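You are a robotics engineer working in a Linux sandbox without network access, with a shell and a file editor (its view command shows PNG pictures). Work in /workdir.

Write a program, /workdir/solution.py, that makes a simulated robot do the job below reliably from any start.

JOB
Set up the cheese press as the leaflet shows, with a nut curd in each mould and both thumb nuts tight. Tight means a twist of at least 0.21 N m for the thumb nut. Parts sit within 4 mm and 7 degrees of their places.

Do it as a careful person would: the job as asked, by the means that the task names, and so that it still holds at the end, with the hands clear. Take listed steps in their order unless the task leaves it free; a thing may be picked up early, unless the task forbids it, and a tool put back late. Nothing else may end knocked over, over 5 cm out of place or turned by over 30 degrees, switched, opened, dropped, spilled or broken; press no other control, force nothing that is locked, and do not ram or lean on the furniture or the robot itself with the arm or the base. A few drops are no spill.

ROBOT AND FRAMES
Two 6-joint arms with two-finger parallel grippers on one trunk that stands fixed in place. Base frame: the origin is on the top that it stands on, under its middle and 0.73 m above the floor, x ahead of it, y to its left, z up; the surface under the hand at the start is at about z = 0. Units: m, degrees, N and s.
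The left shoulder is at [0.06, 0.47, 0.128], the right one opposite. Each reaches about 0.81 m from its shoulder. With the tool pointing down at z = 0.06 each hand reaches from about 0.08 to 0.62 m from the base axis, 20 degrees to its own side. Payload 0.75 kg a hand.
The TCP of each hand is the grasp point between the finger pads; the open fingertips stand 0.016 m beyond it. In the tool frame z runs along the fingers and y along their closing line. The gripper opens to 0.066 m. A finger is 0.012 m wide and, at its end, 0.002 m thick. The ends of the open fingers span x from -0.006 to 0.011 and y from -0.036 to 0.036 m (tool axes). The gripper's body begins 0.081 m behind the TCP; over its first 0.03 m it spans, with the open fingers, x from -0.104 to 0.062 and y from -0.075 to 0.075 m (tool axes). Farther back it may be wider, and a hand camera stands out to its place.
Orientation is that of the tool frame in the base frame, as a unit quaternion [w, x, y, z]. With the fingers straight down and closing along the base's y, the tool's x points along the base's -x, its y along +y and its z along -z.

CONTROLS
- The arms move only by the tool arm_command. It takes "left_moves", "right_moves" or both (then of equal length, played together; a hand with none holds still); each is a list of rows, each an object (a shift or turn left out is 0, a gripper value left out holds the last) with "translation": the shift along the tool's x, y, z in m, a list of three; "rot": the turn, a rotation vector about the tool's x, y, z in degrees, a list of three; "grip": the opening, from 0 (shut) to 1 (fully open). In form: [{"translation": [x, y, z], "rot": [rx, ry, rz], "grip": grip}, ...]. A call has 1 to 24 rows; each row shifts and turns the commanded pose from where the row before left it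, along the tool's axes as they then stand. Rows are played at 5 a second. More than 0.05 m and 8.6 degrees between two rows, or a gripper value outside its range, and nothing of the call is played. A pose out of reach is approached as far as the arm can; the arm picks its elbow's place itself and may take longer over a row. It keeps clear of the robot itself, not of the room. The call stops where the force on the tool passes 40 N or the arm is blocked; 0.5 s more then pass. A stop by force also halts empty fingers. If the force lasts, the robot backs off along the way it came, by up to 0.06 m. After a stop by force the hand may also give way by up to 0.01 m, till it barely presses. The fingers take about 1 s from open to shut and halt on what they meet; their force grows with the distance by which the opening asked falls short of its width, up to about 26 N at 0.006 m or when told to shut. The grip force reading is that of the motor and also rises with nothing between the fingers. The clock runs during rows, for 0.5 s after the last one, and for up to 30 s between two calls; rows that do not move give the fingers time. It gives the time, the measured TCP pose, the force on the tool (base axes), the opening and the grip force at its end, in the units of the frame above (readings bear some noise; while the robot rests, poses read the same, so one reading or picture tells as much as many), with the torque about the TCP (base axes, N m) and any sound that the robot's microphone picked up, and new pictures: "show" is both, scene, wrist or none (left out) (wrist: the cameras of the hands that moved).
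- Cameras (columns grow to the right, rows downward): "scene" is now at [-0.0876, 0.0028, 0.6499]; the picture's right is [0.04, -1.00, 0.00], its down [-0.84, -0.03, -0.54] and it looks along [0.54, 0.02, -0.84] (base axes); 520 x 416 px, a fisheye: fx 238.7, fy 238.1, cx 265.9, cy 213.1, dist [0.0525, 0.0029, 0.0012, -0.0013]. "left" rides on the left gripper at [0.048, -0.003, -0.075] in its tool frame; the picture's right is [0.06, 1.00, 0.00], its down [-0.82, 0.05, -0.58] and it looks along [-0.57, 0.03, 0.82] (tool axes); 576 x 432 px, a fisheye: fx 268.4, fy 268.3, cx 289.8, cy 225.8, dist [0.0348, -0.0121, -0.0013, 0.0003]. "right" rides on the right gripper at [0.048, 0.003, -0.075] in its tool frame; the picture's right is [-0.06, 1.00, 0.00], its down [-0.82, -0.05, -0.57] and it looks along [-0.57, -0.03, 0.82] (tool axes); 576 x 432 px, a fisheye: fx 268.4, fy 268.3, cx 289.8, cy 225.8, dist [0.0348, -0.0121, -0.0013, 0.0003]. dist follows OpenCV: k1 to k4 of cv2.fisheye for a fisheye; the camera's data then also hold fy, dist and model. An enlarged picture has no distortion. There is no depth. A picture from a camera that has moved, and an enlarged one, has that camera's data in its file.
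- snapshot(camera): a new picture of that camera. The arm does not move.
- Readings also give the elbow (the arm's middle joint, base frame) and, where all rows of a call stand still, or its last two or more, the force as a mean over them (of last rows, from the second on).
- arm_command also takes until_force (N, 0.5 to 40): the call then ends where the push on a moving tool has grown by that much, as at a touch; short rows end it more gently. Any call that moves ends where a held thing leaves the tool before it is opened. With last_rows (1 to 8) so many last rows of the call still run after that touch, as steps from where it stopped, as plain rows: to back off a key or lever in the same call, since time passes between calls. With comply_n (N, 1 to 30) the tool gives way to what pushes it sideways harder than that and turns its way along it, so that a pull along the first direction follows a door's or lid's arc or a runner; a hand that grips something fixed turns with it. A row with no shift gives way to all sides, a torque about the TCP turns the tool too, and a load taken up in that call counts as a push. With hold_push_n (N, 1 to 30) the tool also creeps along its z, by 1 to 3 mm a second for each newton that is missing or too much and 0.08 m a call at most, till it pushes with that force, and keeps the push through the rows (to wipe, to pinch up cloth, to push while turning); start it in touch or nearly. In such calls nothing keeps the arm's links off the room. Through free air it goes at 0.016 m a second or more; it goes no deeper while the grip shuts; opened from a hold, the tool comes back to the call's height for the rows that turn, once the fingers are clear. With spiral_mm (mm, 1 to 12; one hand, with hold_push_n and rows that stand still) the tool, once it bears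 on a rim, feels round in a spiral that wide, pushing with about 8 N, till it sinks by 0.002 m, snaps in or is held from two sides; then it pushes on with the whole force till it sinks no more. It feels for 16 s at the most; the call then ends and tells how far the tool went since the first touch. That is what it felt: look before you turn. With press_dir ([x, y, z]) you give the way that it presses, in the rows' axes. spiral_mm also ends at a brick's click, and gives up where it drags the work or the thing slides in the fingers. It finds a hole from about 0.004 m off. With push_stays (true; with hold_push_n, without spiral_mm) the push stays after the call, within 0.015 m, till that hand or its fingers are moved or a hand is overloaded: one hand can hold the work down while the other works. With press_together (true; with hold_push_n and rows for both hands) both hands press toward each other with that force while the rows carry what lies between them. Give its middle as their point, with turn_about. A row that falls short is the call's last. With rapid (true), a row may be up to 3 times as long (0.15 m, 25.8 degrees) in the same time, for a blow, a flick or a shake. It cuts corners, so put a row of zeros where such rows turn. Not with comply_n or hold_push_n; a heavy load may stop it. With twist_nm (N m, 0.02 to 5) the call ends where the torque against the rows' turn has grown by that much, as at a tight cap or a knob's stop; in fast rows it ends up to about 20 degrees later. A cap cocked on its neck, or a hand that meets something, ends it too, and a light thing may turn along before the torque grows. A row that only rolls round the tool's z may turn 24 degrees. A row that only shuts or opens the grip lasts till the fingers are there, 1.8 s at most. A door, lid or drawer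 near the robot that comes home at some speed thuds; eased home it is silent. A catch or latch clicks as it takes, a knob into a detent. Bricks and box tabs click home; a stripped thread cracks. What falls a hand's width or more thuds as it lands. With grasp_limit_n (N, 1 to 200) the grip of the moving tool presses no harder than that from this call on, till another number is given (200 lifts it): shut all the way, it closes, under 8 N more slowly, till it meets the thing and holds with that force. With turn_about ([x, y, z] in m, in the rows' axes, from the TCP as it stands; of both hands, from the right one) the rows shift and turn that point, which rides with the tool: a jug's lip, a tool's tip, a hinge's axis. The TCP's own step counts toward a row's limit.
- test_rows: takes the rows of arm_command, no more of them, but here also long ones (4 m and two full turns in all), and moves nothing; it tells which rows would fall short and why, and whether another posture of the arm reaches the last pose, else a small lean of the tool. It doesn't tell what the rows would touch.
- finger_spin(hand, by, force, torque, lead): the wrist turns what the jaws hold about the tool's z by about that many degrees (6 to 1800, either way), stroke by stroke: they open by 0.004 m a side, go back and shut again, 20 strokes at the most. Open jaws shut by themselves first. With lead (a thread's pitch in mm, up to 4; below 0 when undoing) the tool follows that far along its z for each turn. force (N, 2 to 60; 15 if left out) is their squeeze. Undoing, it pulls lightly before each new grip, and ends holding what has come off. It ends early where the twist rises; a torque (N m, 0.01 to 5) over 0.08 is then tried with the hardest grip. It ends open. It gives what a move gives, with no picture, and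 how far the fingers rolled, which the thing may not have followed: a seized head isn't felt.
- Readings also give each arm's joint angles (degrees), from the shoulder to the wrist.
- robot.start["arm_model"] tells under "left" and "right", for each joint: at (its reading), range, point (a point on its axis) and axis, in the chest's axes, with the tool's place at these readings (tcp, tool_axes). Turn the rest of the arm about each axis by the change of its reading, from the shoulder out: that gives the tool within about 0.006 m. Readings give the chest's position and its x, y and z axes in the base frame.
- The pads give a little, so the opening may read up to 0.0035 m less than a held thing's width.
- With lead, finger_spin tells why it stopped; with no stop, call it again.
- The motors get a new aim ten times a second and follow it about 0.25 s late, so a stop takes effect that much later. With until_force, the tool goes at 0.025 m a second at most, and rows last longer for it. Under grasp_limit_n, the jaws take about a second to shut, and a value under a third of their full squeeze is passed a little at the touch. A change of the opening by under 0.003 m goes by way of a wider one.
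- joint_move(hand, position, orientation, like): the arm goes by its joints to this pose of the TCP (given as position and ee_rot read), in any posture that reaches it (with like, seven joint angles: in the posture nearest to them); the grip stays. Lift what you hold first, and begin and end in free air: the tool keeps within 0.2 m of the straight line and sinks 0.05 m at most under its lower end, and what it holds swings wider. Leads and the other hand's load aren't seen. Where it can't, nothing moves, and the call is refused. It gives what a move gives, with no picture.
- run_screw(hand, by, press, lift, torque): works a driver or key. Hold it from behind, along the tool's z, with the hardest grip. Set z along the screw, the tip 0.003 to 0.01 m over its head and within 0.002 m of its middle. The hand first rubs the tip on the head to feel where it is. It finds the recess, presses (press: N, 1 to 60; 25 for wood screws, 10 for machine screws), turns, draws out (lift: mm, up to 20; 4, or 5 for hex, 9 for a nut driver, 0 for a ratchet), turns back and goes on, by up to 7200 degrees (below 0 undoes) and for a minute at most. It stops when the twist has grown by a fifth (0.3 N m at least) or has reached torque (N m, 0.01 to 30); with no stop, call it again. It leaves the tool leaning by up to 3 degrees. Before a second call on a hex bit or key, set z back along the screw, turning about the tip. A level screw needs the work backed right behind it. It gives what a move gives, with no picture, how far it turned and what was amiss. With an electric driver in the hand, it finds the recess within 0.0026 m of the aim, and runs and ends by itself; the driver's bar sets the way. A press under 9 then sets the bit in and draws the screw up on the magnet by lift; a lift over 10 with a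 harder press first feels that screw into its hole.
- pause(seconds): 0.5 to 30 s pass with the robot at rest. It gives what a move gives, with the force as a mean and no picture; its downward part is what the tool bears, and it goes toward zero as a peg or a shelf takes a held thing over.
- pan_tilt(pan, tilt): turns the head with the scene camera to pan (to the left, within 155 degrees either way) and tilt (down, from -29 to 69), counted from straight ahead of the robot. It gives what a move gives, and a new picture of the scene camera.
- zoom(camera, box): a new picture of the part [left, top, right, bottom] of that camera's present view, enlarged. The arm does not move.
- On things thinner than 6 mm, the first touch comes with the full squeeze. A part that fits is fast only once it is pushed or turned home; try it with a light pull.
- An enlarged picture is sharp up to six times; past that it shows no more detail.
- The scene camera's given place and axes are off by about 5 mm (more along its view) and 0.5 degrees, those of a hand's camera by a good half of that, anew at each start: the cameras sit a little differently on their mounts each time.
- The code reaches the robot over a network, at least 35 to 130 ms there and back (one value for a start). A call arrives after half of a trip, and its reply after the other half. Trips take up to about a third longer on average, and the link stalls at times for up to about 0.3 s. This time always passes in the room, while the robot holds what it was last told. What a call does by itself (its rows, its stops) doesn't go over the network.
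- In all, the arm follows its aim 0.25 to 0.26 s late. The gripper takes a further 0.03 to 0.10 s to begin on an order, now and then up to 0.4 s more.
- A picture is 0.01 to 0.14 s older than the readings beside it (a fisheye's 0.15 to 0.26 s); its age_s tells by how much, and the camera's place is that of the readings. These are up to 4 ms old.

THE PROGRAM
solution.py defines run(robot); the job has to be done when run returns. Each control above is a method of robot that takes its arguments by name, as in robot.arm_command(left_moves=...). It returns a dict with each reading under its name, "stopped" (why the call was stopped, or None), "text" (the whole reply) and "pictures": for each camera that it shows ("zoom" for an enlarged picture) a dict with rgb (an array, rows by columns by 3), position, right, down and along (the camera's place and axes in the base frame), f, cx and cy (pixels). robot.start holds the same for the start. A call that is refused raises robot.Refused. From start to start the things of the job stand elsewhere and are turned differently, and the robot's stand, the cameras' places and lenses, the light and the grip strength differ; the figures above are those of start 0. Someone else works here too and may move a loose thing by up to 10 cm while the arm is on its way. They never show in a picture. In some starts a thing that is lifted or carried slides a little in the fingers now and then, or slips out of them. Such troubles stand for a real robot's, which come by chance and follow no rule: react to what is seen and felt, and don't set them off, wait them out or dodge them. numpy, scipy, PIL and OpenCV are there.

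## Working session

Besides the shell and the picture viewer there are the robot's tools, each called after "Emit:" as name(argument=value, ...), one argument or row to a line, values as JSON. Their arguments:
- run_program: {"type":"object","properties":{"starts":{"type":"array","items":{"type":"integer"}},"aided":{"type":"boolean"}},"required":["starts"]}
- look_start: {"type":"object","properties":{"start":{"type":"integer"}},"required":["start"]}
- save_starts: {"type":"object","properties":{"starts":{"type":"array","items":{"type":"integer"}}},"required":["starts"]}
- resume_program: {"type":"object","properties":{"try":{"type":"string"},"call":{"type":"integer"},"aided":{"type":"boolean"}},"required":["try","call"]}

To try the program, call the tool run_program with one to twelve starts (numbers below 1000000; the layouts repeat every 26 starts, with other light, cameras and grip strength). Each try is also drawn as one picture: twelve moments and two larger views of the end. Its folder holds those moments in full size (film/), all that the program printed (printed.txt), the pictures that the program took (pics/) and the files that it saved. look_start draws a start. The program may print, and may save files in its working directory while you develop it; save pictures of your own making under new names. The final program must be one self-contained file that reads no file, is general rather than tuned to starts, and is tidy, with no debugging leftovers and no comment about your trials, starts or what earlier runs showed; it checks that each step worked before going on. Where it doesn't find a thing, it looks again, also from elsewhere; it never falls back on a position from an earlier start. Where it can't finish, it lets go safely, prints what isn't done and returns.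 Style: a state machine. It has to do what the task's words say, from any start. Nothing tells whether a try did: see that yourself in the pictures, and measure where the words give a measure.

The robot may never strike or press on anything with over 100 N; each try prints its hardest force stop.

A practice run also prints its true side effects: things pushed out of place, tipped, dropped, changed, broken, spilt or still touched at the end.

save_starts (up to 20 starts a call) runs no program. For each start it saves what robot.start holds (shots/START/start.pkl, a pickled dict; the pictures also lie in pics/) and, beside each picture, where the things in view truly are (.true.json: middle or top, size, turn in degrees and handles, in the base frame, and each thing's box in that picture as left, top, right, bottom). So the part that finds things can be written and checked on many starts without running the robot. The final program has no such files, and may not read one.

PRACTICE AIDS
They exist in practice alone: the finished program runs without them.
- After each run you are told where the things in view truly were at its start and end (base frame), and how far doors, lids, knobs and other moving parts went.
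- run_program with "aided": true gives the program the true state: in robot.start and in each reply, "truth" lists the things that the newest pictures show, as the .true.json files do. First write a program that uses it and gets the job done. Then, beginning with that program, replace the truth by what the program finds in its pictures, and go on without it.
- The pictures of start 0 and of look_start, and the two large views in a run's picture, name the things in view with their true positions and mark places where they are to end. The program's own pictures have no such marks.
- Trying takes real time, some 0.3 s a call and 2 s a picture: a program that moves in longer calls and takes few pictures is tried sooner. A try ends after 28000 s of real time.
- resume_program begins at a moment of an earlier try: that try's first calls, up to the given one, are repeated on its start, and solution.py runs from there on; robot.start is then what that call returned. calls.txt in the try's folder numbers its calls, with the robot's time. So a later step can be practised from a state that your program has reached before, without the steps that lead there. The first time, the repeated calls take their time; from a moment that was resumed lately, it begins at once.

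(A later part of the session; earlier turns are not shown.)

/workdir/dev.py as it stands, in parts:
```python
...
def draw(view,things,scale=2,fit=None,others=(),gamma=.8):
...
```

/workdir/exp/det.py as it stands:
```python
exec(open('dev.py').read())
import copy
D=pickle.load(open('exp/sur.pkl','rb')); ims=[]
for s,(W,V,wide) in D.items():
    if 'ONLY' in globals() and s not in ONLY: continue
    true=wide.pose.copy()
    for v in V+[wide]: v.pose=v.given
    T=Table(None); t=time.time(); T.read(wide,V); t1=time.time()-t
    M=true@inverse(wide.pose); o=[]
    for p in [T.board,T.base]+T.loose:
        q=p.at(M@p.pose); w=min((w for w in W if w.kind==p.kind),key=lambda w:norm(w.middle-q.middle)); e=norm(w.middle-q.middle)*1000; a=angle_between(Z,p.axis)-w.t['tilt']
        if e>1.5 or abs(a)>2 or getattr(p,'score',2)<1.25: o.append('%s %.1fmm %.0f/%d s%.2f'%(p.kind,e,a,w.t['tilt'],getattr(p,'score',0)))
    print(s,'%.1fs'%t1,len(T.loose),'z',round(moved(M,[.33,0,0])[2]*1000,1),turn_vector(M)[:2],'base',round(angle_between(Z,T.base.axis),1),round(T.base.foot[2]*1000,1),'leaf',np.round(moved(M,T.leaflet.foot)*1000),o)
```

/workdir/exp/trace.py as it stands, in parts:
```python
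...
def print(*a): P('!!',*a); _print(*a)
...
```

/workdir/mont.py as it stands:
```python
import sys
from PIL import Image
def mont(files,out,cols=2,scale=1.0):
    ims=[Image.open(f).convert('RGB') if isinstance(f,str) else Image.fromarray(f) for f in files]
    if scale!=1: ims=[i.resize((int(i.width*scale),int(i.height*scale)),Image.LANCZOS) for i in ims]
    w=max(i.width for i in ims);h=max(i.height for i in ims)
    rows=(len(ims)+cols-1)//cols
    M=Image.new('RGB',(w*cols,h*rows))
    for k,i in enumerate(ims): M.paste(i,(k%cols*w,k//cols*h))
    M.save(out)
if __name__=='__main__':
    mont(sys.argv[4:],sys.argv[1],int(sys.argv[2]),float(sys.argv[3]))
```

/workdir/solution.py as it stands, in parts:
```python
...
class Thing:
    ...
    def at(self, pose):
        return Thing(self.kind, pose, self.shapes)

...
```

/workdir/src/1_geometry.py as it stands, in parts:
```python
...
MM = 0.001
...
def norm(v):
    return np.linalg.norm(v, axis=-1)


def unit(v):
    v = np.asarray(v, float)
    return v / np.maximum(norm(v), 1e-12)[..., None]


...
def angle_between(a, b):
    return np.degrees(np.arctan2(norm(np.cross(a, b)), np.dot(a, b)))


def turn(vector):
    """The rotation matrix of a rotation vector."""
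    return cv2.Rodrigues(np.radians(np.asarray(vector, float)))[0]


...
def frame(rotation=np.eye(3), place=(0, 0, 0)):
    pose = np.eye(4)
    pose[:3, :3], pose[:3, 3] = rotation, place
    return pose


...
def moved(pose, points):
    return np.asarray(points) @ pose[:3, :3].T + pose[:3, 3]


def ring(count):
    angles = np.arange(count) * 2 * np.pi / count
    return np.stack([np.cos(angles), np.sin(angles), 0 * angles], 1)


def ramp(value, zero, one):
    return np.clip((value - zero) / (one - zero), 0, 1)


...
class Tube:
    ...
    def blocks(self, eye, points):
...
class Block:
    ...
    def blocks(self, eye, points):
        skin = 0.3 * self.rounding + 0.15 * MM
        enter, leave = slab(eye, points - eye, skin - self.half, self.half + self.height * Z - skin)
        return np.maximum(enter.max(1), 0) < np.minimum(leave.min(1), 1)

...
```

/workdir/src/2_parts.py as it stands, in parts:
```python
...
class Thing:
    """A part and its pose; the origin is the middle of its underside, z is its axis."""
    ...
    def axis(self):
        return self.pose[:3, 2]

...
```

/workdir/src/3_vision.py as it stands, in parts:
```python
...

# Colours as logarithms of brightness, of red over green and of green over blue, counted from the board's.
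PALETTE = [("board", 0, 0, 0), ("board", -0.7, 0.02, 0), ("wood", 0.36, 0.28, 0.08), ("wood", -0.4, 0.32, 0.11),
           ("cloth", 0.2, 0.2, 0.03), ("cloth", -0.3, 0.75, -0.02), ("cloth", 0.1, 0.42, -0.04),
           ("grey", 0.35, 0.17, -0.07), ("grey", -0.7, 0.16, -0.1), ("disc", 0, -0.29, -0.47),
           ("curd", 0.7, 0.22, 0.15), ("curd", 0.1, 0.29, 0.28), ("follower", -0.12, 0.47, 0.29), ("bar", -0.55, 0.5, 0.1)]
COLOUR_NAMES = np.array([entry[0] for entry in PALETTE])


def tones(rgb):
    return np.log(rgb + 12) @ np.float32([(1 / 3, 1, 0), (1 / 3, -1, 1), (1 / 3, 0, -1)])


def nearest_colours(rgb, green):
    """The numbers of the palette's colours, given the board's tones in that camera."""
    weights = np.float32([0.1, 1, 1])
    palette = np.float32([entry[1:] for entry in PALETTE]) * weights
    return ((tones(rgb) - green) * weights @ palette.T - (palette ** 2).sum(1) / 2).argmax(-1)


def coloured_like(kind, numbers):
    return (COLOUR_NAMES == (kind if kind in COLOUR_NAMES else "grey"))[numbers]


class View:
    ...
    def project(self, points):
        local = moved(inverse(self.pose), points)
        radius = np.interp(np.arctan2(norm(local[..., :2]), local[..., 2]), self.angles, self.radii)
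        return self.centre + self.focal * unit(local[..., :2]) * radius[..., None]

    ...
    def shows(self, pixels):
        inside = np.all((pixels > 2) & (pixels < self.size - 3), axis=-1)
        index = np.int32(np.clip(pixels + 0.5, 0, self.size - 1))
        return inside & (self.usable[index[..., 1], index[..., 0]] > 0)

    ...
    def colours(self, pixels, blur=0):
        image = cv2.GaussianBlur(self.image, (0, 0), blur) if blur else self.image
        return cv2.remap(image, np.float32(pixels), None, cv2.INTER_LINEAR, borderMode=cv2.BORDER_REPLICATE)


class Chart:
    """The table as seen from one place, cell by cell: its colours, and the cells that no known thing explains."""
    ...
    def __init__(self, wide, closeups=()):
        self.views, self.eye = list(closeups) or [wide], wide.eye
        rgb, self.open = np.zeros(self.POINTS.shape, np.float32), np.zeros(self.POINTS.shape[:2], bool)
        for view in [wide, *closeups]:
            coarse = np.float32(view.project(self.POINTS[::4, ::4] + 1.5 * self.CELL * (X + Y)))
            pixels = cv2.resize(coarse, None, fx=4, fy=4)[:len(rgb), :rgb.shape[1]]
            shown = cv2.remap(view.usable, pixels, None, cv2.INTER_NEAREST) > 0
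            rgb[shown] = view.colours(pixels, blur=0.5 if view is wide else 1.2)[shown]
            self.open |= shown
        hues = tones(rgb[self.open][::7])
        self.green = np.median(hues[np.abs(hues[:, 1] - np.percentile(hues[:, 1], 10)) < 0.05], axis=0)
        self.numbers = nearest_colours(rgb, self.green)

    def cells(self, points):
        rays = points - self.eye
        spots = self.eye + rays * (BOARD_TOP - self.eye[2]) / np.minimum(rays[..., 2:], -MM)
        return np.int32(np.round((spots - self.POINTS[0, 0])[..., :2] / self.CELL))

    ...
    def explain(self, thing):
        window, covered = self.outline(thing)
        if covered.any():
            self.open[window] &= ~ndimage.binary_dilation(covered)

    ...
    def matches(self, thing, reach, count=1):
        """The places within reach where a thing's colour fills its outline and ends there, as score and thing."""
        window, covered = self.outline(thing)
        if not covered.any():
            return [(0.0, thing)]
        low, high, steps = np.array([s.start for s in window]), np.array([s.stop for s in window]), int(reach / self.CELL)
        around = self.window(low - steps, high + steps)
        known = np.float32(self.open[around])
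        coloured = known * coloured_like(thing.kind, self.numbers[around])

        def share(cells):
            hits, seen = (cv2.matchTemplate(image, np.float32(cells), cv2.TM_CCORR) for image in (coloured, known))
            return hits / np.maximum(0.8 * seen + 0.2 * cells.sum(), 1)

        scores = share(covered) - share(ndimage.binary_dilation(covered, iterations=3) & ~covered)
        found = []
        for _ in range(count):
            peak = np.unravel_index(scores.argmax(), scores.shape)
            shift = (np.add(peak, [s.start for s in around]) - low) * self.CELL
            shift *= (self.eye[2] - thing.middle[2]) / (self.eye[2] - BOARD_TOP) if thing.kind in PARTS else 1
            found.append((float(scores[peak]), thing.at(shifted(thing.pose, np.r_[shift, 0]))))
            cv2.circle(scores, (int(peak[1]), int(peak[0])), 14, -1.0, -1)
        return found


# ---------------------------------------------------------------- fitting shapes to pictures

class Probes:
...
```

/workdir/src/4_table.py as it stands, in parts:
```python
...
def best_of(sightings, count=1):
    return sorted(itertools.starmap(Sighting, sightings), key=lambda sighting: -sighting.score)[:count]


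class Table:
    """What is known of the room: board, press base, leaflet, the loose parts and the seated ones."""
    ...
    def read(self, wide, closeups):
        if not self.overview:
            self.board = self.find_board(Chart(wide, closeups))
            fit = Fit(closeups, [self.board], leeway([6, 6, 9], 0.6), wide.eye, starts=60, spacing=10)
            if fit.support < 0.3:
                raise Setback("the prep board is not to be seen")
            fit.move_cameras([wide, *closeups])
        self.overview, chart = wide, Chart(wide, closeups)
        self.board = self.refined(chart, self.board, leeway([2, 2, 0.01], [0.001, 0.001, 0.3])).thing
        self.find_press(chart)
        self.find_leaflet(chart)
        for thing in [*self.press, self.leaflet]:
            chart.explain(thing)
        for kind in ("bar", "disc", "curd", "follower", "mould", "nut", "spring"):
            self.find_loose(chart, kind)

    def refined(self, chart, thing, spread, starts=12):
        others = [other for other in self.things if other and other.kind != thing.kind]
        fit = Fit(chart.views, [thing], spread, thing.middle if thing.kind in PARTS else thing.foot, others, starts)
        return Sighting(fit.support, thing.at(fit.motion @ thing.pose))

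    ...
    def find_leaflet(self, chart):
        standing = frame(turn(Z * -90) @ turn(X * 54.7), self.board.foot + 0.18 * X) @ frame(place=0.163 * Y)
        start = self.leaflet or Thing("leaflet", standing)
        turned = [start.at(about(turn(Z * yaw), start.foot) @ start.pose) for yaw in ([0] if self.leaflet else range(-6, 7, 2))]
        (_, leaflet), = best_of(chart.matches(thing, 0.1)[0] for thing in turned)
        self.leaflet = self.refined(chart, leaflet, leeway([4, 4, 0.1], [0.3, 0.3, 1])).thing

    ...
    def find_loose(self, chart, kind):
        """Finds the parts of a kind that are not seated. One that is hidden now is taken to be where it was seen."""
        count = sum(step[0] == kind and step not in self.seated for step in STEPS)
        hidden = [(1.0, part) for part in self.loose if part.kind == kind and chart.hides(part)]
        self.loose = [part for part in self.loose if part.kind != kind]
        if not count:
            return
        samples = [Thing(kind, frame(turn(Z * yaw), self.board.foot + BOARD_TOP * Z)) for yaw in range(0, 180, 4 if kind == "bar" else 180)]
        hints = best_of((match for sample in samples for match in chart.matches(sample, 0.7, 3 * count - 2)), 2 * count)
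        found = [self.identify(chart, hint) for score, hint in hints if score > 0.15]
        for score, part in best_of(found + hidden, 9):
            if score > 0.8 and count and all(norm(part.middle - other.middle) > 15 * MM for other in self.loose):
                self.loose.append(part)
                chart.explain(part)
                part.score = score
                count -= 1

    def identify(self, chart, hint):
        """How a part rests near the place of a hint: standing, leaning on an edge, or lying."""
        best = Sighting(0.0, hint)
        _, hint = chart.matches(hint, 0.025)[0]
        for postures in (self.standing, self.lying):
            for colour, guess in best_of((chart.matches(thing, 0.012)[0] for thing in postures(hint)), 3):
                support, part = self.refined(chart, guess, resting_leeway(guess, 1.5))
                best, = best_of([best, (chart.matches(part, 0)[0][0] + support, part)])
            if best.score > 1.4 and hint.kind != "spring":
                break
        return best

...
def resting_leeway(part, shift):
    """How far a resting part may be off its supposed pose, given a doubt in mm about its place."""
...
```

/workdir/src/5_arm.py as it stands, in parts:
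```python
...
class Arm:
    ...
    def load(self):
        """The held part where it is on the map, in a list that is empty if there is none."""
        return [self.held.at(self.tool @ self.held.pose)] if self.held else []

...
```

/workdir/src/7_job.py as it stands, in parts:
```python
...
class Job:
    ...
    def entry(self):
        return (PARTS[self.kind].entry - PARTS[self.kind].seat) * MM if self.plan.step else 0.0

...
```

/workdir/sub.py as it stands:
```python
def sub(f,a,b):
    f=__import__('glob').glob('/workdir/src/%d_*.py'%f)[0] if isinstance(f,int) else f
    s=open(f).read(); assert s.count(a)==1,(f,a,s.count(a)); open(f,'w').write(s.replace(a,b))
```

View /workdir/v/a.png

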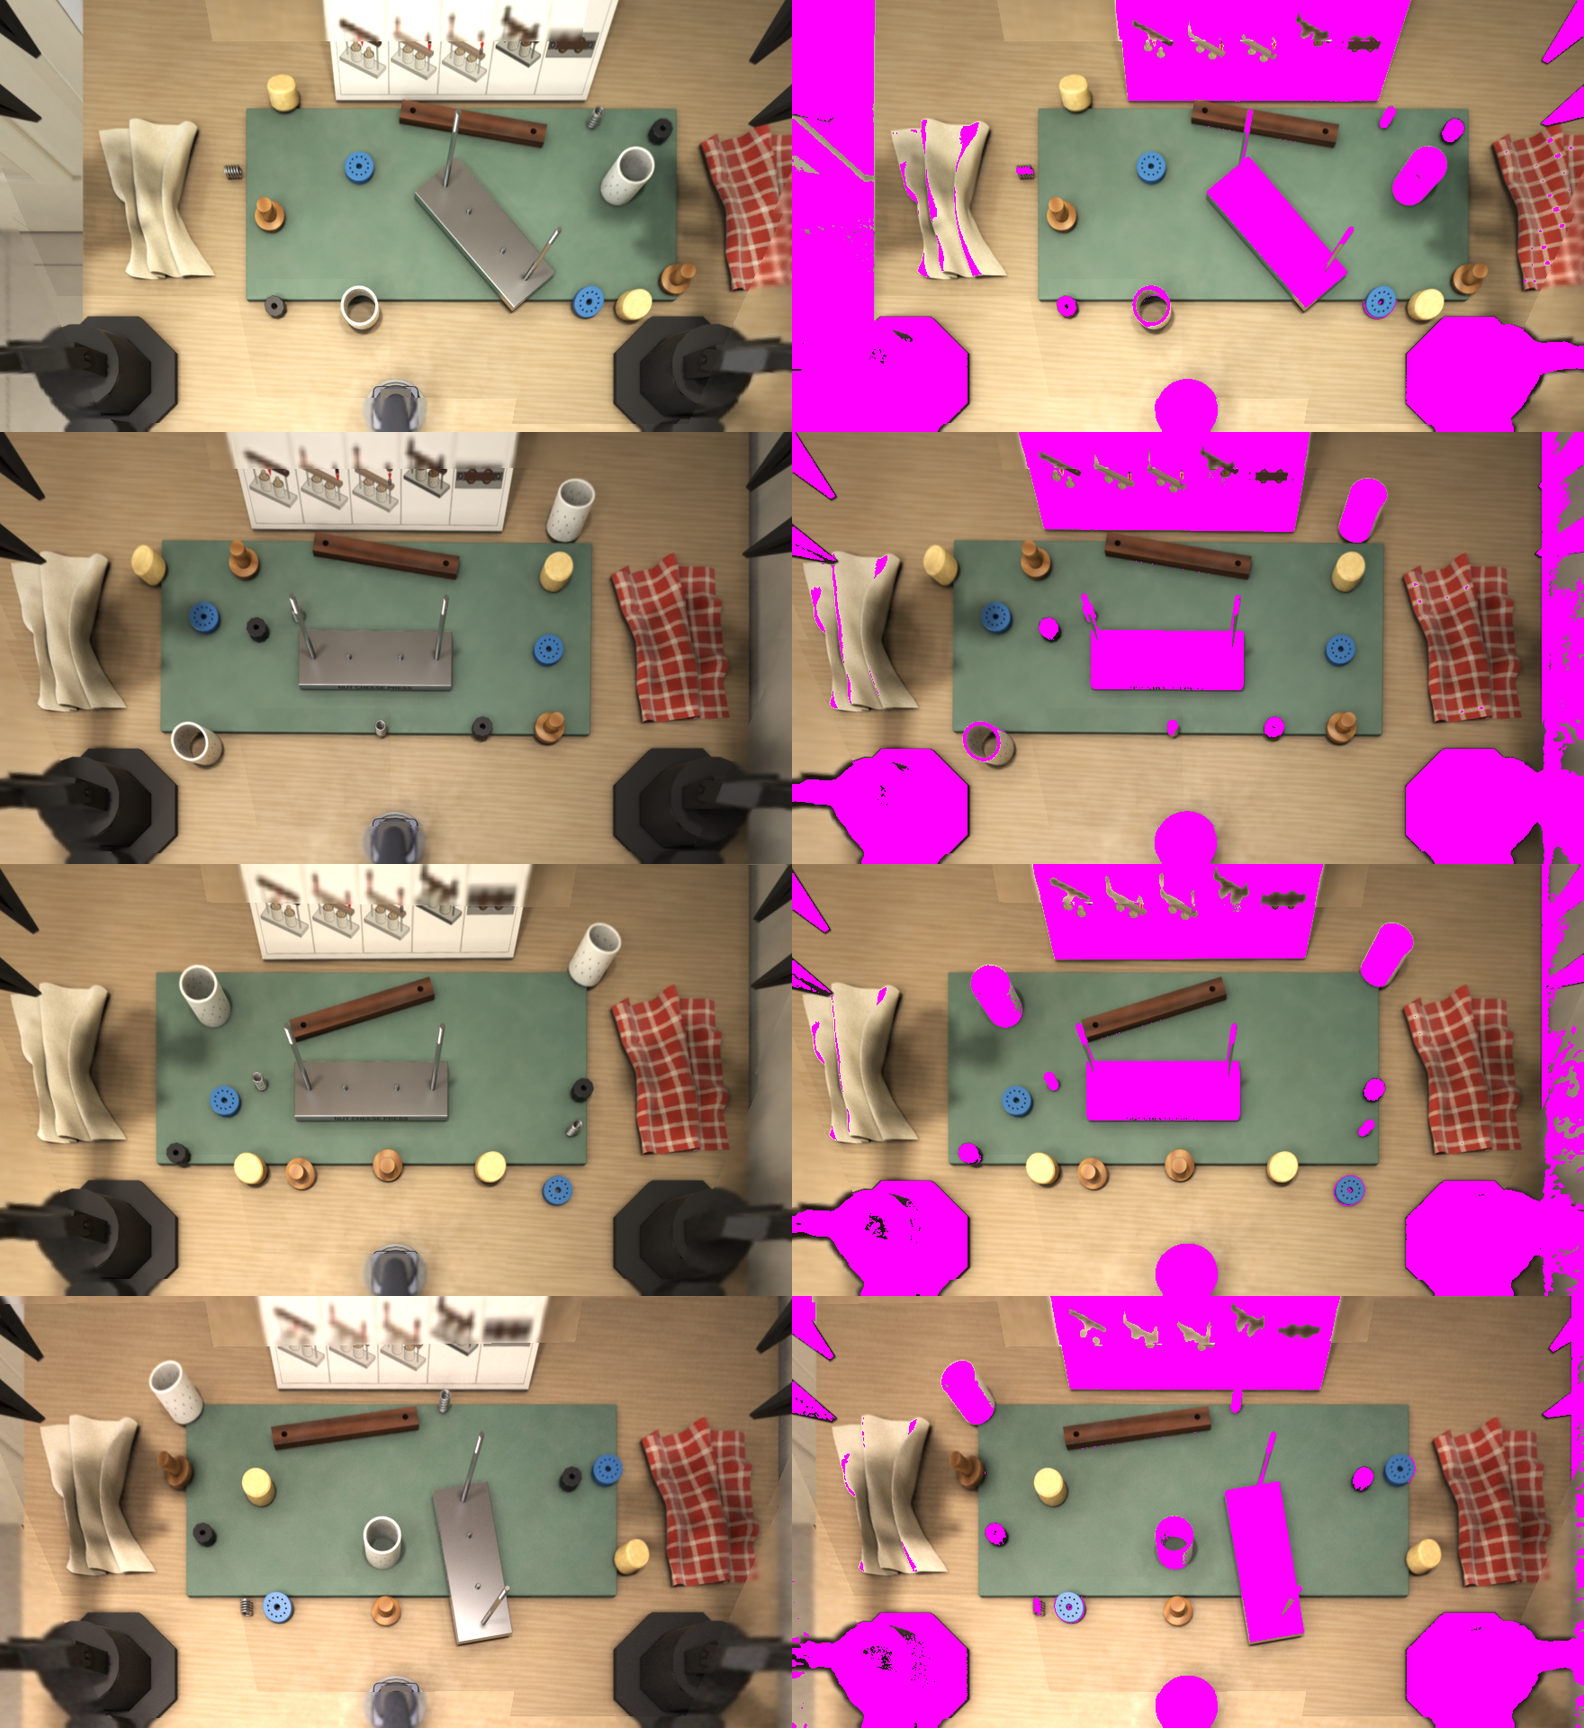

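```bash
cd /workdir && cat > exp/x.py <<'E'
exec(open('dev.py').read())
D=pickle.load(open('exp/sur.pkl','rb')); ims=[]
for s in D:
    W,V,wide=D[s]
    for w in W:
        if w.kind!='spring': continue
        v=max(V,key=lambda v:min(v.project(w.middle).min(),(v.size-v.project(w.middle)).min()))
        u=v.project(w.middle)
        im=cv2.getRectSubPix(np.uint8(v.image),(64,64),tuple(map(float,u)))
        im=cv2.resize(im,None,fx=3,fy=3,interpolation=cv2.INTER_CUBIC)
        cv2.putText(im,'%d t%d'%(s,w.t['tilt']),(2,12),0,.45,(255,255,0))
        ims.append(im)
print(V[0].size,V[0].focal)
mont(ims,'v/a.png',6,1)
E
python3 -c "exec(open('exp/x.py').read())"
```

```text
[520 520] [1023.1 1023.1]
```

View /workdir/v/a.png

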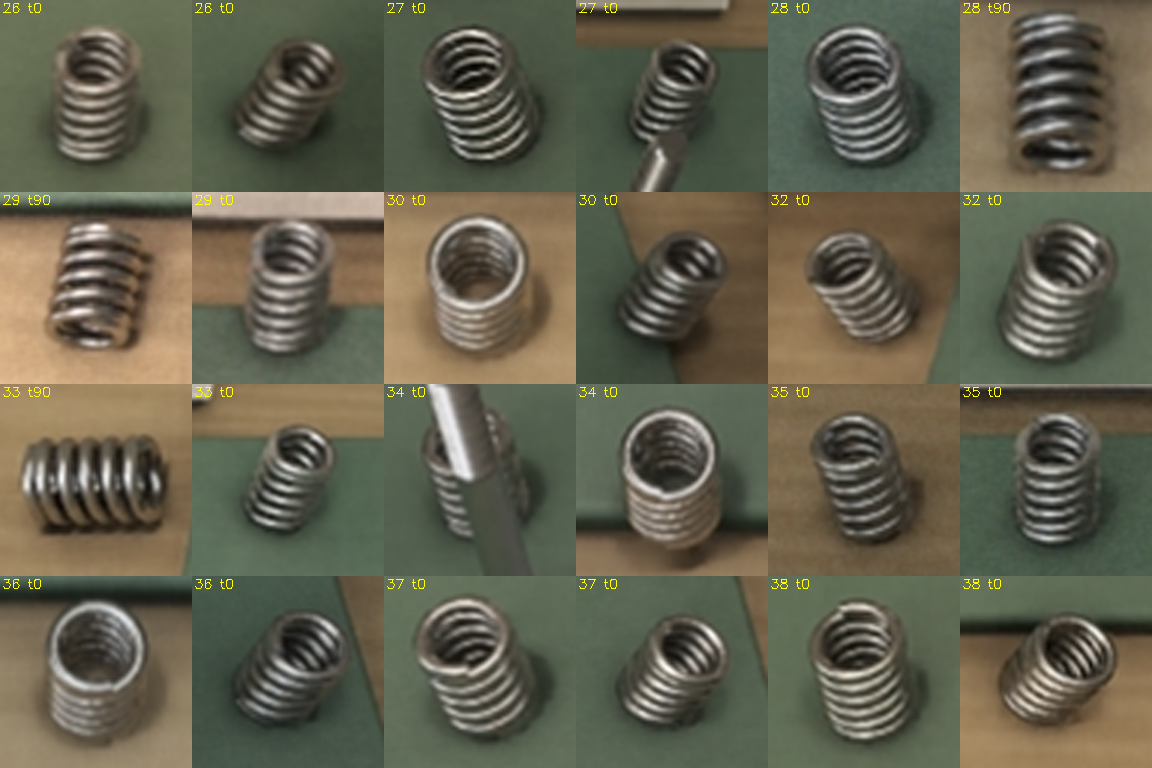

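```bash
cd /workdir && python3 - <<'E'
from sub import sub
sub(3,'''        rgb, self.open = np.zeros(self.POINTS.shape, np.float32), np.zeros(self.POINTS.shape[:2], bool)
''','''        rgb, sharp = np.zeros((2, *self.POINTS.shape), np.float32)
        self.open = np.zeros(rgb.shape[:2], bool)
''')
sub(3,'''            rgb[shown] = view.colours(pixels, blur=0.5 if view is wide else 1.2)[shown]
''','''            rgb[shown], sharp[shown] = view.colours(pixels, blur=1.2)[shown], view.colours(pixels)[shown]
''')
sub(3,'''        self.numbers = nearest_colours(rgb, self.green)
''','''        self.numbers = nearest_colours(rgb, self.green)
        self.roughness = cv2.GaussianBlur(np.abs(tones(sharp) - tones(rgb))[..., 0], (0, 0), 2)
''')
sub(3,'''        coloured = known * coloured_like(thing.kind, self.numbers[around])
''','''        coloured = known * coloured_like(thing.kind, self.numbers[around])
        if thing.kind == "spring":
            coloured = (0.3 * known + 0.7 * coloured) * ramp(self.roughness[around], 0.02, 0.05)
''')
sub(3,'''# ---------------------------------------------------------------- fitting shapes to pictures
''','''def coil_match(views, spring):
    """How well the stripes in the pictures run along the coils of a spring, from -1 to 1."""
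    rings = np.vstack([(ring(24) * radius + Z * height) * MM for radius in (6.4, 8.4) for height in range(2, 23, 2)])
    points, ahead = moved(spring.pose, rings), moved(spring.pose @ frame(turn(Z)), rings)
    changes = np.zeros((0, 2))
    for view in views:
        pixels = view.project(points)
        along = unit(view.project(ahead) - pixels)
        steps = np.stack([along[:, ::-1] * [1, -1], along], 1)
        change = tones(view.colours(pixels[:, None] + steps)) - tones(view.colours(pixels[:, None] - steps))
        changes = np.vstack([changes, np.abs(change[view.shows(pixels) & ~spring.blocks(view.eye, points), :, 0])])
    across, along = changes.sum(0)
    return (across - along) / (across + along + 0.05 * len(changes) + 1)


# ---------------------------------------------------------------- fitting shapes to pictures
''')
E
cat > exp/x.py <<'E'
exec(open('dev.py').read())
D=pickle.load(open('exp/sur.pkl','rb')); ims=[]
for s in D:
    W,V,wide=D[s]
    ch=Chart(wide,V); T=Table(None); T.board=[w for w in W if w.kind=='board'][0]; T.base=[w for w in W if w.kind=='base'][0]
    T.find_leaflet(ch)
    for w in W+[T.leaflet]:
        if w.kind not in('spring','board'): ch.explain(w)
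    S=[w for w in W if w.kind=='spring']
    H=ch.matches(Thing('spring',frame(place=T.board.foot+Z*.01)),.7,5)
    print(s,[(round(a,2),round(min(norm(h.middle-w.middle) for w in S)*1000)) for a,h in H])
    for w in S:
        o=[]
        for post in(T.standing,T.lying):
            for colour,g in best_of((ch.matches(t,.012)[0] for t in post(w.at(frame(place=w.middle-Z*.012)))),3):
                sup,p=T.refined(ch,g,resting_leeway(g,1.5)); o.append('%d: c%.2f s%.2f k%.2f'%(angle_between(Z,p.axis),ch.matches(p,0)[0][0],sup,coil_match(V,p)))
        print('    ',w.t['tilt'],' | '.join(o))
    if s in(33,34): ims.append(np.uint8(np.clip(ch.roughness[::-1,::-1]*2500,0,255)))
mont(ims,'v/a.png',2,.9)
E
python3 -c "exec(open('exp/x.py').read())"
```

```text
26 [(0.68, 4), (0.54, 6), (0.44, 639), (0.41, 690), (0.4, 337)]
     0 0: c0.79 s0.64 k0.36 | 90: c0.80 s0.60 k0.24 | 89: c0.72 s0.57 k0.30 | 89: c0.69 s0.60 k0.11
     0 0: c0.75 s0.60 k0.32 | 89: c0.74 s0.56 k0.25 | 90: c0.64 s0.53 k0.15 | 89: c0.61 s0.54 k0.12
27 [(0.54, 342), (0.49, 5), (0.48, 459), (0.44, 419), (0.42, 369)]
     0 0: c0.72 s0.69 k0.49 | 90: c0.70 s0.66 k0.31 | 90: c0.70 s0.67 k0.30 | 90: c0.56 s0.54 k0.27
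     0 0: c0.38 s0.57 k0.25 | 90: c0.29 s0.49 k-0.21 | 90: c0.38 s0.26 k0.01 | 90: c0.35 s0.52 k0.11
28 [(0.55, 1), (0.51, 15), (0.46, 392), (0.46, 394), (0.46, 340)]
     0 0: c0.71 s0.71 k0.38 | 89: c0.68 s0.59 k0.25 | 90: c0.70 s0.60 k0.25 | 90: c0.55 s0.53 k0.16
     90 0: c0.34 s0.58 k0.19 | 89: c0.51 s0.61 k0.44 | 90: c0.51 s0.52 k0.24 | 90: c0.50 s0.56 k0.39
29 [(0.61, 6), (0.55, 260), (0.51, 15), (0.42, 233), (0.41, 204)]
     90 0: c0.34 s0.50 k0.10 | 90: c0.43 s0.50 k0.39 | 89: c0.42 s0.62 k0.34 | 89: c0.47 s0.56 k0.24
     0 0: c0.58 s0.58 k0.36 | 89: c0.55 s0.45 k0.10 | 90: c0.54 s0.63 k0.23 | 89: c0.50 s0.55 k0.16
30 [(0.51, 10), (0.46, 697), (0.46, 142), (0.46, 5), (0.46, 327)]
     0 0: c0.58 s0.67 k0.26 | 89: c0.49 s0.51 k0.15 | 90: c0.53 s0.30 k0.06 | 89: c0.40 s0.53 k0.11
     0 0: c0.74 s0.68 k0.32 | 43: c0.50 s0.51 k0.12 | 89: c0.74 s0.61 k0.22 | 89: c0.68 s0.59 k0.20 | 90: c0.63 s0.52 k0.18
32 [(0.56, 2), (0.49, 270), (0.47, 10), (0.46, 353), (0.45, 292)]
     0 0: c0.69 s0.73 k0.32 | 89: c0.68 s0.71 k0.18 | 89: c0.65 s0.68 k0.24 | 90: c0.63 s0.61 k0.20
     0 0: c0.78 s0.62 k0.37 | 90: c0.79 s0.56 k0.25 | 89: c0.71 s0.56 k0.32 | 90: c0.59 s0.46 k0.09
33 [(0.54, 4), (0.51, 447), (0.49, 410), (0.48, 447), (0.47, 400)]
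     90 0: c0.28 s0.54 k-0.04 | 90: c0.45 s0.72 k0.36 | 90: c0.45 s0.74 k0.37 | 89: c0.45 s0.76 k0.37
     0 0: c0.71 s0.71 k0.36 | 90: c0.69 s0.62 k0.31 | 89: c0.64 s0.69 k0.18 | 89: c0.64 s0.52 k0.32
34 [(0.62, 2), (0.48, 481), (0.47, 162), (0.45, 391), (0.42, 450)]
     0 0: c0.32 s0.71 k0.05 | 89: c0.32 s0.45 k-0.06 | 89: c0.33 s0.31 k0.02 | 90: c0.29 s0.59 k-0.10
     0 0: c0.48 s0.79 k0.37 | 36: c0.24 s0.58 k0.14 | 89: c0.62 s0.35 k0.05 | 89: c0.63 s0.37 k0.13 | 90: c0.53 s0.64 k0.08
35 [(0.68, 4), (0.56, 11), (0.48, 535), (0.47, 474), (0.43, 493)]
     0 0: c0.63 s0.69 k0.38 | 89: c0.64 s0.65 k0.23 | 89: c0.57 s0.60 k0.11 | 89: c0.59 s0.56 k0.16
     0 0: c0.68 s0.59 k0.28 | 89: c0.70 s0.72 k0.25 | 90: c0.65 s0.65 k0.27 | 89: c0.62 s0.47 k0.21
36 [(0.55, 10), (0.51, 563), (0.49, 173), (0.46, 432), (0.45, 152)]
     0 0: c0.51 s0.67 k0.29 | 89: c0.54 s0.50 k0.15 | 90: c0.56 s0.43 k0.14 | 90: c0.49 s0.42 k0.15
     0 0: c0.71 s0.62 k0.23 | 89: c0.72 s0.52 k0.17 | 90: c0.68 s0.51 k0.13 | 89: c0.62 s0.50 k0.14
37 [(0.58, 5), (0.5, 346), (0.47, 399), (0.43, 5), (0.4, 385)]
     0 0: c0.66 s0.70 k0.46 | 90: c0.71 s0.76 k0.27 | 90: c0.69 s0.68 k0.26 | 90: c0.61 s0.64 k0.17
     0 0: c0.72 s0.68 k0.29 | 89: c0.69 s0.49 k0.21 | 89: c0.65 s0.54 k0.21 | 89: c0.63 s0.47 k0.20
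38 [(0.57, 2), (0.48, 418), (0.47, 11), (0.43, 241), (0.42, 283)]
     0 0: c0.71 s0.71 k0.40 | 89: c0.72 s0.55 k0.28 | 90: c0.64 s0.48 k0.15 | 89: c0.71 s0.48 k0.23
     0 0: c0.59 s0.79 k0.28 | 34: c0.45 s0.48 k0.17 | 90: c0.60 s0.57 k0.16 | 90: c0.60 s0.60 k0.21 | 89: c0.55 s0.50 k0.19
```

```bash
cd /workdir && python3 - <<'E'
from sub import sub
sub(3,'''        coloured = known * coloured_like(thing.kind, self.numbers[around])
        if thing.kind == "spring":
            coloured = (0.3 * known + 0.7 * coloured) * ramp(self.roughness[around], 0.02, 0.05)

        def share(cells):
            hits, seen = (cv2.matchTemplate(image, np.float32(cells), cv2.TM_CCORR) for image in (coloured, known))
            return hits / np.maximum(0.8 * seen + 0.2 * cells.sum(), 1)

        scores = share(covered) - share(ndimage.binary_dilation(covered, iterations=3) & ~covered)
''','''        alike = coloured = known * coloured_like(thing.kind, self.numbers[around])
        if thing.kind == "spring":
            alike = (0.4 * known + 0.6 * coloured) * ramp(self.roughness[around], 0.02, 0.05)

        def share(marked, cells):
            hits, seen = (cv2.matchTemplate(image, np.float32(cells), cv2.TM_CCORR) for image in (marked, known))
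            return hits / np.maximum(0.8 * seen + 0.2 * cells.sum(), 1)

        scores = share(alike, covered) - share(coloured, ndimage.binary_dilation(covered, iterations=3) & ~covered)
''')
E
sed -i 's/^    for w in S:/    for w in S[:0]:/' exp/x.py; python3 -c "exec(open('exp/x.py').read())"
```

```text
26 [(0.74, 4), (0.62, 6), (0.4, 243), (0.4, 277), (0.4, 235)]
27 [(0.57, 5), (0.5, 5), (0.41, 386), (0.41, 373), (0.4, 385)]
28 [(0.72, 15), (0.65, 1), (0.47, 717), (0.4, 603), (0.4, 612)]
29 [(0.74, 15), (0.71, 5), (0.44, 528), (0.41, 531), (0.34, 333)]
30 [(0.64, 10), (0.59, 5), (0.45, 488), (0.4, 249), (0.4, 238)]
32 [(0.66, 0), (0.57, 10), (0.38, 416), (0.36, 329), (0.35, 335)]
33 [(0.68, 4), (0.46, 20), (0.45, 281), (0.4, 385), (0.4, 364)]
34 [(0.8, 2), (0.41, 4), (0.38, 432), (0.35, 284), (0.34, 447)]
35 [(0.83, 2), (0.72, 11), (0.43, 580), (0.42, 98), (0.42, 365)]
36 [(0.73, 10), (0.52, 4), (0.43, 520), (0.39, 242), (0.33, 379)]
37 [(0.68, 1), (0.51, 5), (0.37, 324), (0.33, 395), (0.33, 118)]
38 [(0.68, 2), (0.64, 11), (0.4, 311), (0.4, 315), (0.4, 293)]
```

```bash
cd /workdir && python3 - <<'E'
from sub import sub
sub(3,"(0.4 * known + 0.6 * coloured)","(0.3 * known + 0.7 * coloured)")
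sub(3,"def coil_match(views, spring):","def coil_match(views, spring, others):")
sub(3,'''        changes = np.vstack([changes, np.abs(change[view.shows(pixels) & ~spring.blocks(view.eye, points), :, 0])])
''','''        seen = view.shows(pixels) & ~np.any([thing.blocks(view.eye, points) for thing in [spring, *others]], axis=0)
        changes = np.vstack([changes, np.abs(change[seen, :, 0])])
''')
sub(4,'''                best, = best_of([best, (chart.matches(part, 0)[0][0] + support, part)])
''','''                if part.kind == "spring":
                    support += 3 * coil_match(chart.views, part, self.things) - 0.7
                best, = best_of([best, (chart.matches(part, 0)[0][0] + support - 0.1 * (part.axis[2] < 0.99), part)])
''')
sub(4,'''            if best.score > 1.4 and hint.kind != "spring":''','''            if best.score > 1.4:''')
sub(4,'''        for score, part in best_of(found + hidden, 9):
''','''        self.dbg = getattr(self, 'dbg', []) + [(kind, [round(float(s), 2) for s, _ in best_of(found, 9)])]
        for score, part in best_of(found + hidden, 9):
''')
E
echo "    print('      ',T.dbg[-3:])" >> exp/det.py; python3 -c "exec(open('exp/det.py').read())"
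```

```text
26 5.8s 13 z -0.9 [-0.14 -0.21] base 0.1 9.6 leaf [604. -82. 133.] ['disc 2.0mm 0/0 s1.86', 'mould 1.6mm 0/0 s1.65', 'nut 1.9mm 0/0 s1.60', 'nut 3.0mm 1/15 s1.48']
       [('mould', [1.81, 1.81, 1.65, 0.48]), ('nut', [1.6, 1.48, 1.12, 1.02]), ('spring', [1.91, 1.87, 1.87, 0.0])]
27 5.8s 13 z -0.3 [ 0.   -0.03] base 0.1 10.1 leaf [ 617. -112.  133.] []
       [('mould', [1.57, 1.48, 0.76, 0.73]), ('nut', [1.65, 1.48, 1.19, 1.07]), ('spring', [2.42, 2.14, 2.14, 0.0])]
28 5.5s 13 z -0.4 [-0.05 -0.03] base 0.1 9.8 leaf [606. -18. 133.] []
       [('mould', [1.84, 1.84, 1.73, 0.52]), ('nut', [1.67, 1.63, 0.53, 0.32]), ('spring', [2.04, 1.8, 0.56, 0.44])]
29 6.4s 13 z -0.3 [-0.06 -0.08] base 0.7 9.5 leaf [612. -15. 133.] ['base 3.3mm -0/1 s0.00', 'curd 0.1mm -2/17 s1.48', 'spring 2.2mm 0/0 s1.56']
       [('mould', [1.6, 1.59, 0.49, 0.46]), ('nut', [1.68, 1.59, 0.87, 0.74]), ('spring', [1.59, 1.56, 0.76, 0.68])]
30 5.5s 13 z -0.6 [-0.09 -0.15] base 0.1 9.9 leaf [612. -60. 133.] ['disc 1.6mm 0/0 s1.83', 'curd 1.7mm 0/21 s1.61', 'mould 2.4mm -0/13 s1.66']
       [('mould', [1.74, 1.74, 1.66, 1.66]), ('nut', [1.64, 1.57, 1.15, 0.48]), ('spring', [1.79, 1.79, 1.46, 0.0])]
32 5.3s 13 z -0.3 [-0.02 -0.02] base 0.1 9.6 leaf [612. -10. 133.] []
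       [('mould', [1.67, 1.67, 1.6, 1.6]), ('nut', [1.56, 1.55, 1.1, 1.01]), ('spring', [1.91, 1.84, 0.5, 0.0])]
33 6.5s 12 z -0.3 [ 0.01 -0.06] base 0.1 9.9 leaf [ 615. -112.  133.] ['curd 0.2mm -2/20 s1.41', 'nut 2.0mm 3/15 s1.43']
       [('mould', [1.78, 1.78, 0.47, 0.37]), ('nut', [1.65, 1.43, 1.08, 0.62]), ('spring', [2.0, 2.0, 1.75, 0.0])]
34 6.4s 12 z -0.9 [-0.07 -0.09] base 0.2 9.6 leaf [610.  31. 133.] ['disc 1.6mm 0/0 s1.81', 'spring 1.2mm 0/0 s1.04']
       [('mould', [1.7, 1.7, 1.21, 0.27]), ('nut', [1.52, 1.43, 0.52, 0.31]), ('spring', [1.86, 1.04, 0.18, 0.0])]
35 6.1s 13 z -0.5 [ 0.12 -0.12] base 0.7 9.3 leaf [612. -10. 133.] ['base 4.3mm -0/1 s0.00', 'mould 1.5mm 0/0 s1.78']
       [('mould', [1.78, 1.78, 1.45, 0.42]), ('nut', [1.64, 1.49, 1.17, 1.14]), ('spring', [2.17, 1.88, 0.73, 0.68])]
36 5.4s 13 z -0.4 [-0.04 -0.09] base 0.3 9.8 leaf [612. -20. 133.] ['mould 2.0mm 1/13 s1.63', 'nut 2.1mm 8/16 s1.40']
       [('mould', [1.63, 1.52, 1.52, 0.4]), ('nut', [1.61, 1.4, 1.0, 0.48]), ('spring', [1.51, 1.5, 0.0, 0.0])]
37 6.0s 13 z -0.4 [ 0.06 -0.13] base 0.2 9.5 leaf [612.  11. 133.] []
       [('mould', [1.72, 1.72, 1.63, 1.63]), ('nut', [1.64, 1.53, 1.04, 1.0]), ('spring', [2.19, 1.76, 0.0, 0.0])]
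38 5.3s 13 z -0.3 [-0.04 -0.05] base 0.1 10.4 leaf [ 612. -114.  133.] []
       [('mould', [1.78, 1.78, 1.68, 0.39]), ('nut', [1.64, 1.55, 1.03, 0.8]), ('spring', [2.18, 1.78, 0.0, 0.0])]
```

```bash
cd /workdir && python3 - <<'E'
from sub import sub
s=open('src/3_vision.py').read()
a=s.index('# Colours as'); b=s.index('def tones')
s=s[:a]+'''# Colours as logarithms of brightness, of red over green and of green over blue, counted from the
# board's, with the things that show them.
PALETTE = [("board", 0, 0, 0), ("board", -0.7, 0.02, 0), ("table", 0.36, 0.28, 0.08), ("table", -0.4, 0.32, 0.11),
           ("cloth mould", 0.2, 0.2, 0.03), ("cloth", -0.3, 0.75, -0.02), ("cloth", 0.1, 0.42, -0.04),
           ("base leaflet mould spring", 0.35, 0.17, -0.07), ("base leaflet mould spring nut", -0.7, 0.16, -0.1),
           ("disc", 0, -0.29, -0.47), ("curd", 0.7, 0.22, 0.15), ("curd", 0.1, 0.29, 0.28),
           ("follower", -0.12, 0.47, 0.29), ("bar", -0.55, 0.5, 0.1)]


'''+s[b:]
open('src/3_vision.py','w').write(s)
sub(3,'''    return (COLOUR_NAMES == (kind if kind in COLOUR_NAMES else "grey"))[numbers]''','''    return np.array([kind in entry[0] for entry in PALETTE])[numbers]''')
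sub(4,'"mould", "nut", "spring"):','"mould", "spring", "nut"):')
sub(3,"int(peak[0])), 14, -1.0, -1)","int(peak[0])), int(np.sqrt(covered.sum())), -1.0, -1)")
E
cat >> exp/det.py <<'E'
    if 'SHOW' in globals() and s in SHOW:
        for i in SHOW[s]: ims.append(draw(V[i],[T.leaflet,*T.things],1))
if ims: mont(ims,'v/a.png',3,1)
E
python3 -c "SHOW={29:(2,5,6),35:(1,2,5)};exec(open('exp/det.py').read())"
```

```text
26 7.4s 13 z -0.9 [-0.14 -0.21] base 0.1 9.6 leaf [604. -82. 133.] ['disc 2.0mm 0/0 s1.86', 'mould 1.5mm 0/0 s1.76', 'nut 1.9mm 0/0 s1.60', 'nut 3.0mm 1/15 s1.48']
       [('mould', [1.76, 1.64, 0.57, 0.44]), ('spring', [1.91, 1.87, 1.87, 0.0]), ('nut', [1.6, 1.48, 0.59, 0.57])]
27 7.1s 13 z -0.3 [ 0.   -0.03] base 0.1 10.1 leaf [ 617. -112.  133.] []
       [('mould', [1.63, 1.61, 0.6, 0.45]), ('spring', [2.42, 2.14, 2.14, 0.0]), ('nut', [1.65, 1.48, 0.83, 0.76])]
28 7.7s 13 z -0.4 [-0.05 -0.03] base 0.1 9.8 leaf [606. -18. 133.] []
       [('mould', [1.81, 1.76, 0.52, 0.44]), ('spring', [2.04, 1.8, 0.44, 0.32]), ('nut', [1.67, 1.63, 0.9, 0.33])]
29 7.9s 13 z -0.3 [-0.06 -0.08] base 0.7 9.5 leaf [612. -15. 133.] ['base 3.3mm -0/1 s0.00', 'curd 0.1mm -2/17 s1.48', 'spring 2.2mm 0/0 s1.56']
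       [('mould', [1.66, 1.59, 0.65, 0.46]), ('spring', [1.59, 1.56, 0.76, 0.68]), ('nut', [1.68, 1.59, 0.74, 0.36])]
30 5.8s 13 z -0.6 [-0.09 -0.15] base 0.1 9.9 leaf [612. -60. 133.] ['disc 1.6mm 0/0 s1.83', 'curd 1.7mm 0/21 s1.61', 'mould 2.4mm -0/13 s1.54']
       [('mould', [1.68, 1.54, 0.65, 0.38]), ('spring', [1.79, 1.79, 1.46, 0.0]), ('nut', [1.64, 1.57, 0.85, 0.59])]
32 5.6s 13 z -0.3 [-0.02 -0.02] base 0.1 9.6 leaf [612. -10. 133.] []
       [('mould', [1.69, 1.57, 0.56, 0.38]), ('spring', [1.91, 1.84, 0.5, 0.38]), ('nut', [1.56, 1.55, 0.77, 0.38])]
33 6.5s 13 z -0.3 [ 0.01 -0.06] base 0.1 9.9 leaf [ 615. -112.  133.] ['curd 0.2mm -2/20 s1.41', 'nut 175.1mm 90/0 s1.02']
       [('mould', [1.78, 1.49, 0.46, 0.37]), ('spring', [2.0, 2.0, 1.75, 0.0]), ('nut', [1.65, 1.02, 0.77, 0.65])]
34 7.9s 13 z -0.9 [-0.07 -0.09] base 0.2 9.6 leaf [610.  31. 133.] ['disc 1.6mm 0/0 s1.81', 'spring 1.2mm 0/0 s1.04']
       [('mould', [1.61, 1.37, 1.24, 0.44]), ('spring', [1.86, 1.04, 0.05, 0.0]), ('nut', [1.52, 1.43, 0.81, 0.35])]
35 8.9s 13 z -0.5 [ 0.12 -0.12] base 0.7 9.3 leaf [612. -10. 133.] ['base 4.3mm -0/1 s0.00', 'mould 1.6mm 0/0 s1.74']
       [('mould', [1.74, 1.69, 0.59, 0.58]), ('spring', [2.17, 1.88, 0.73, 0.68]), ('nut', [1.64, 1.48, 0.87, 0.37])]
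36 7.1s 13 z -0.4 [-0.04 -0.09] base 0.3 9.8 leaf [612. -20. 133.] ['mould 1.8mm 1/13 s1.57', 'nut 3.0mm 7/16 s1.09']
       [('mould', [1.66, 1.57, 0.59, 0.4]), ('spring', [1.51, 1.5, 0.0, 0.0]), ('nut', [1.61, 1.09, 0.89, 0.38])]
37 5.7s 13 z -0.4 [ 0.06 -0.13] base 0.2 9.5 leaf [612.  11. 133.] ['mould 1.7mm -0/13 s1.56']
       [('mould', [1.76, 1.56, 0.45, 0.36]), ('spring', [2.19, 1.76, 0.0, 0.0]), ('nut', [1.64, 1.53, 0.6, 0.22])]
38 5.4s 13 z -0.3 [-0.04 -0.05] base 0.1 10.4 leaf [ 612. -114.  133.] []
       [('mould', [1.78, 1.68, 0.59, 0.39]), ('spring', [2.18, 1.78, 0.0, 0.0]), ('nut', [1.64, 1.55, 0.9, 0.8])]
```

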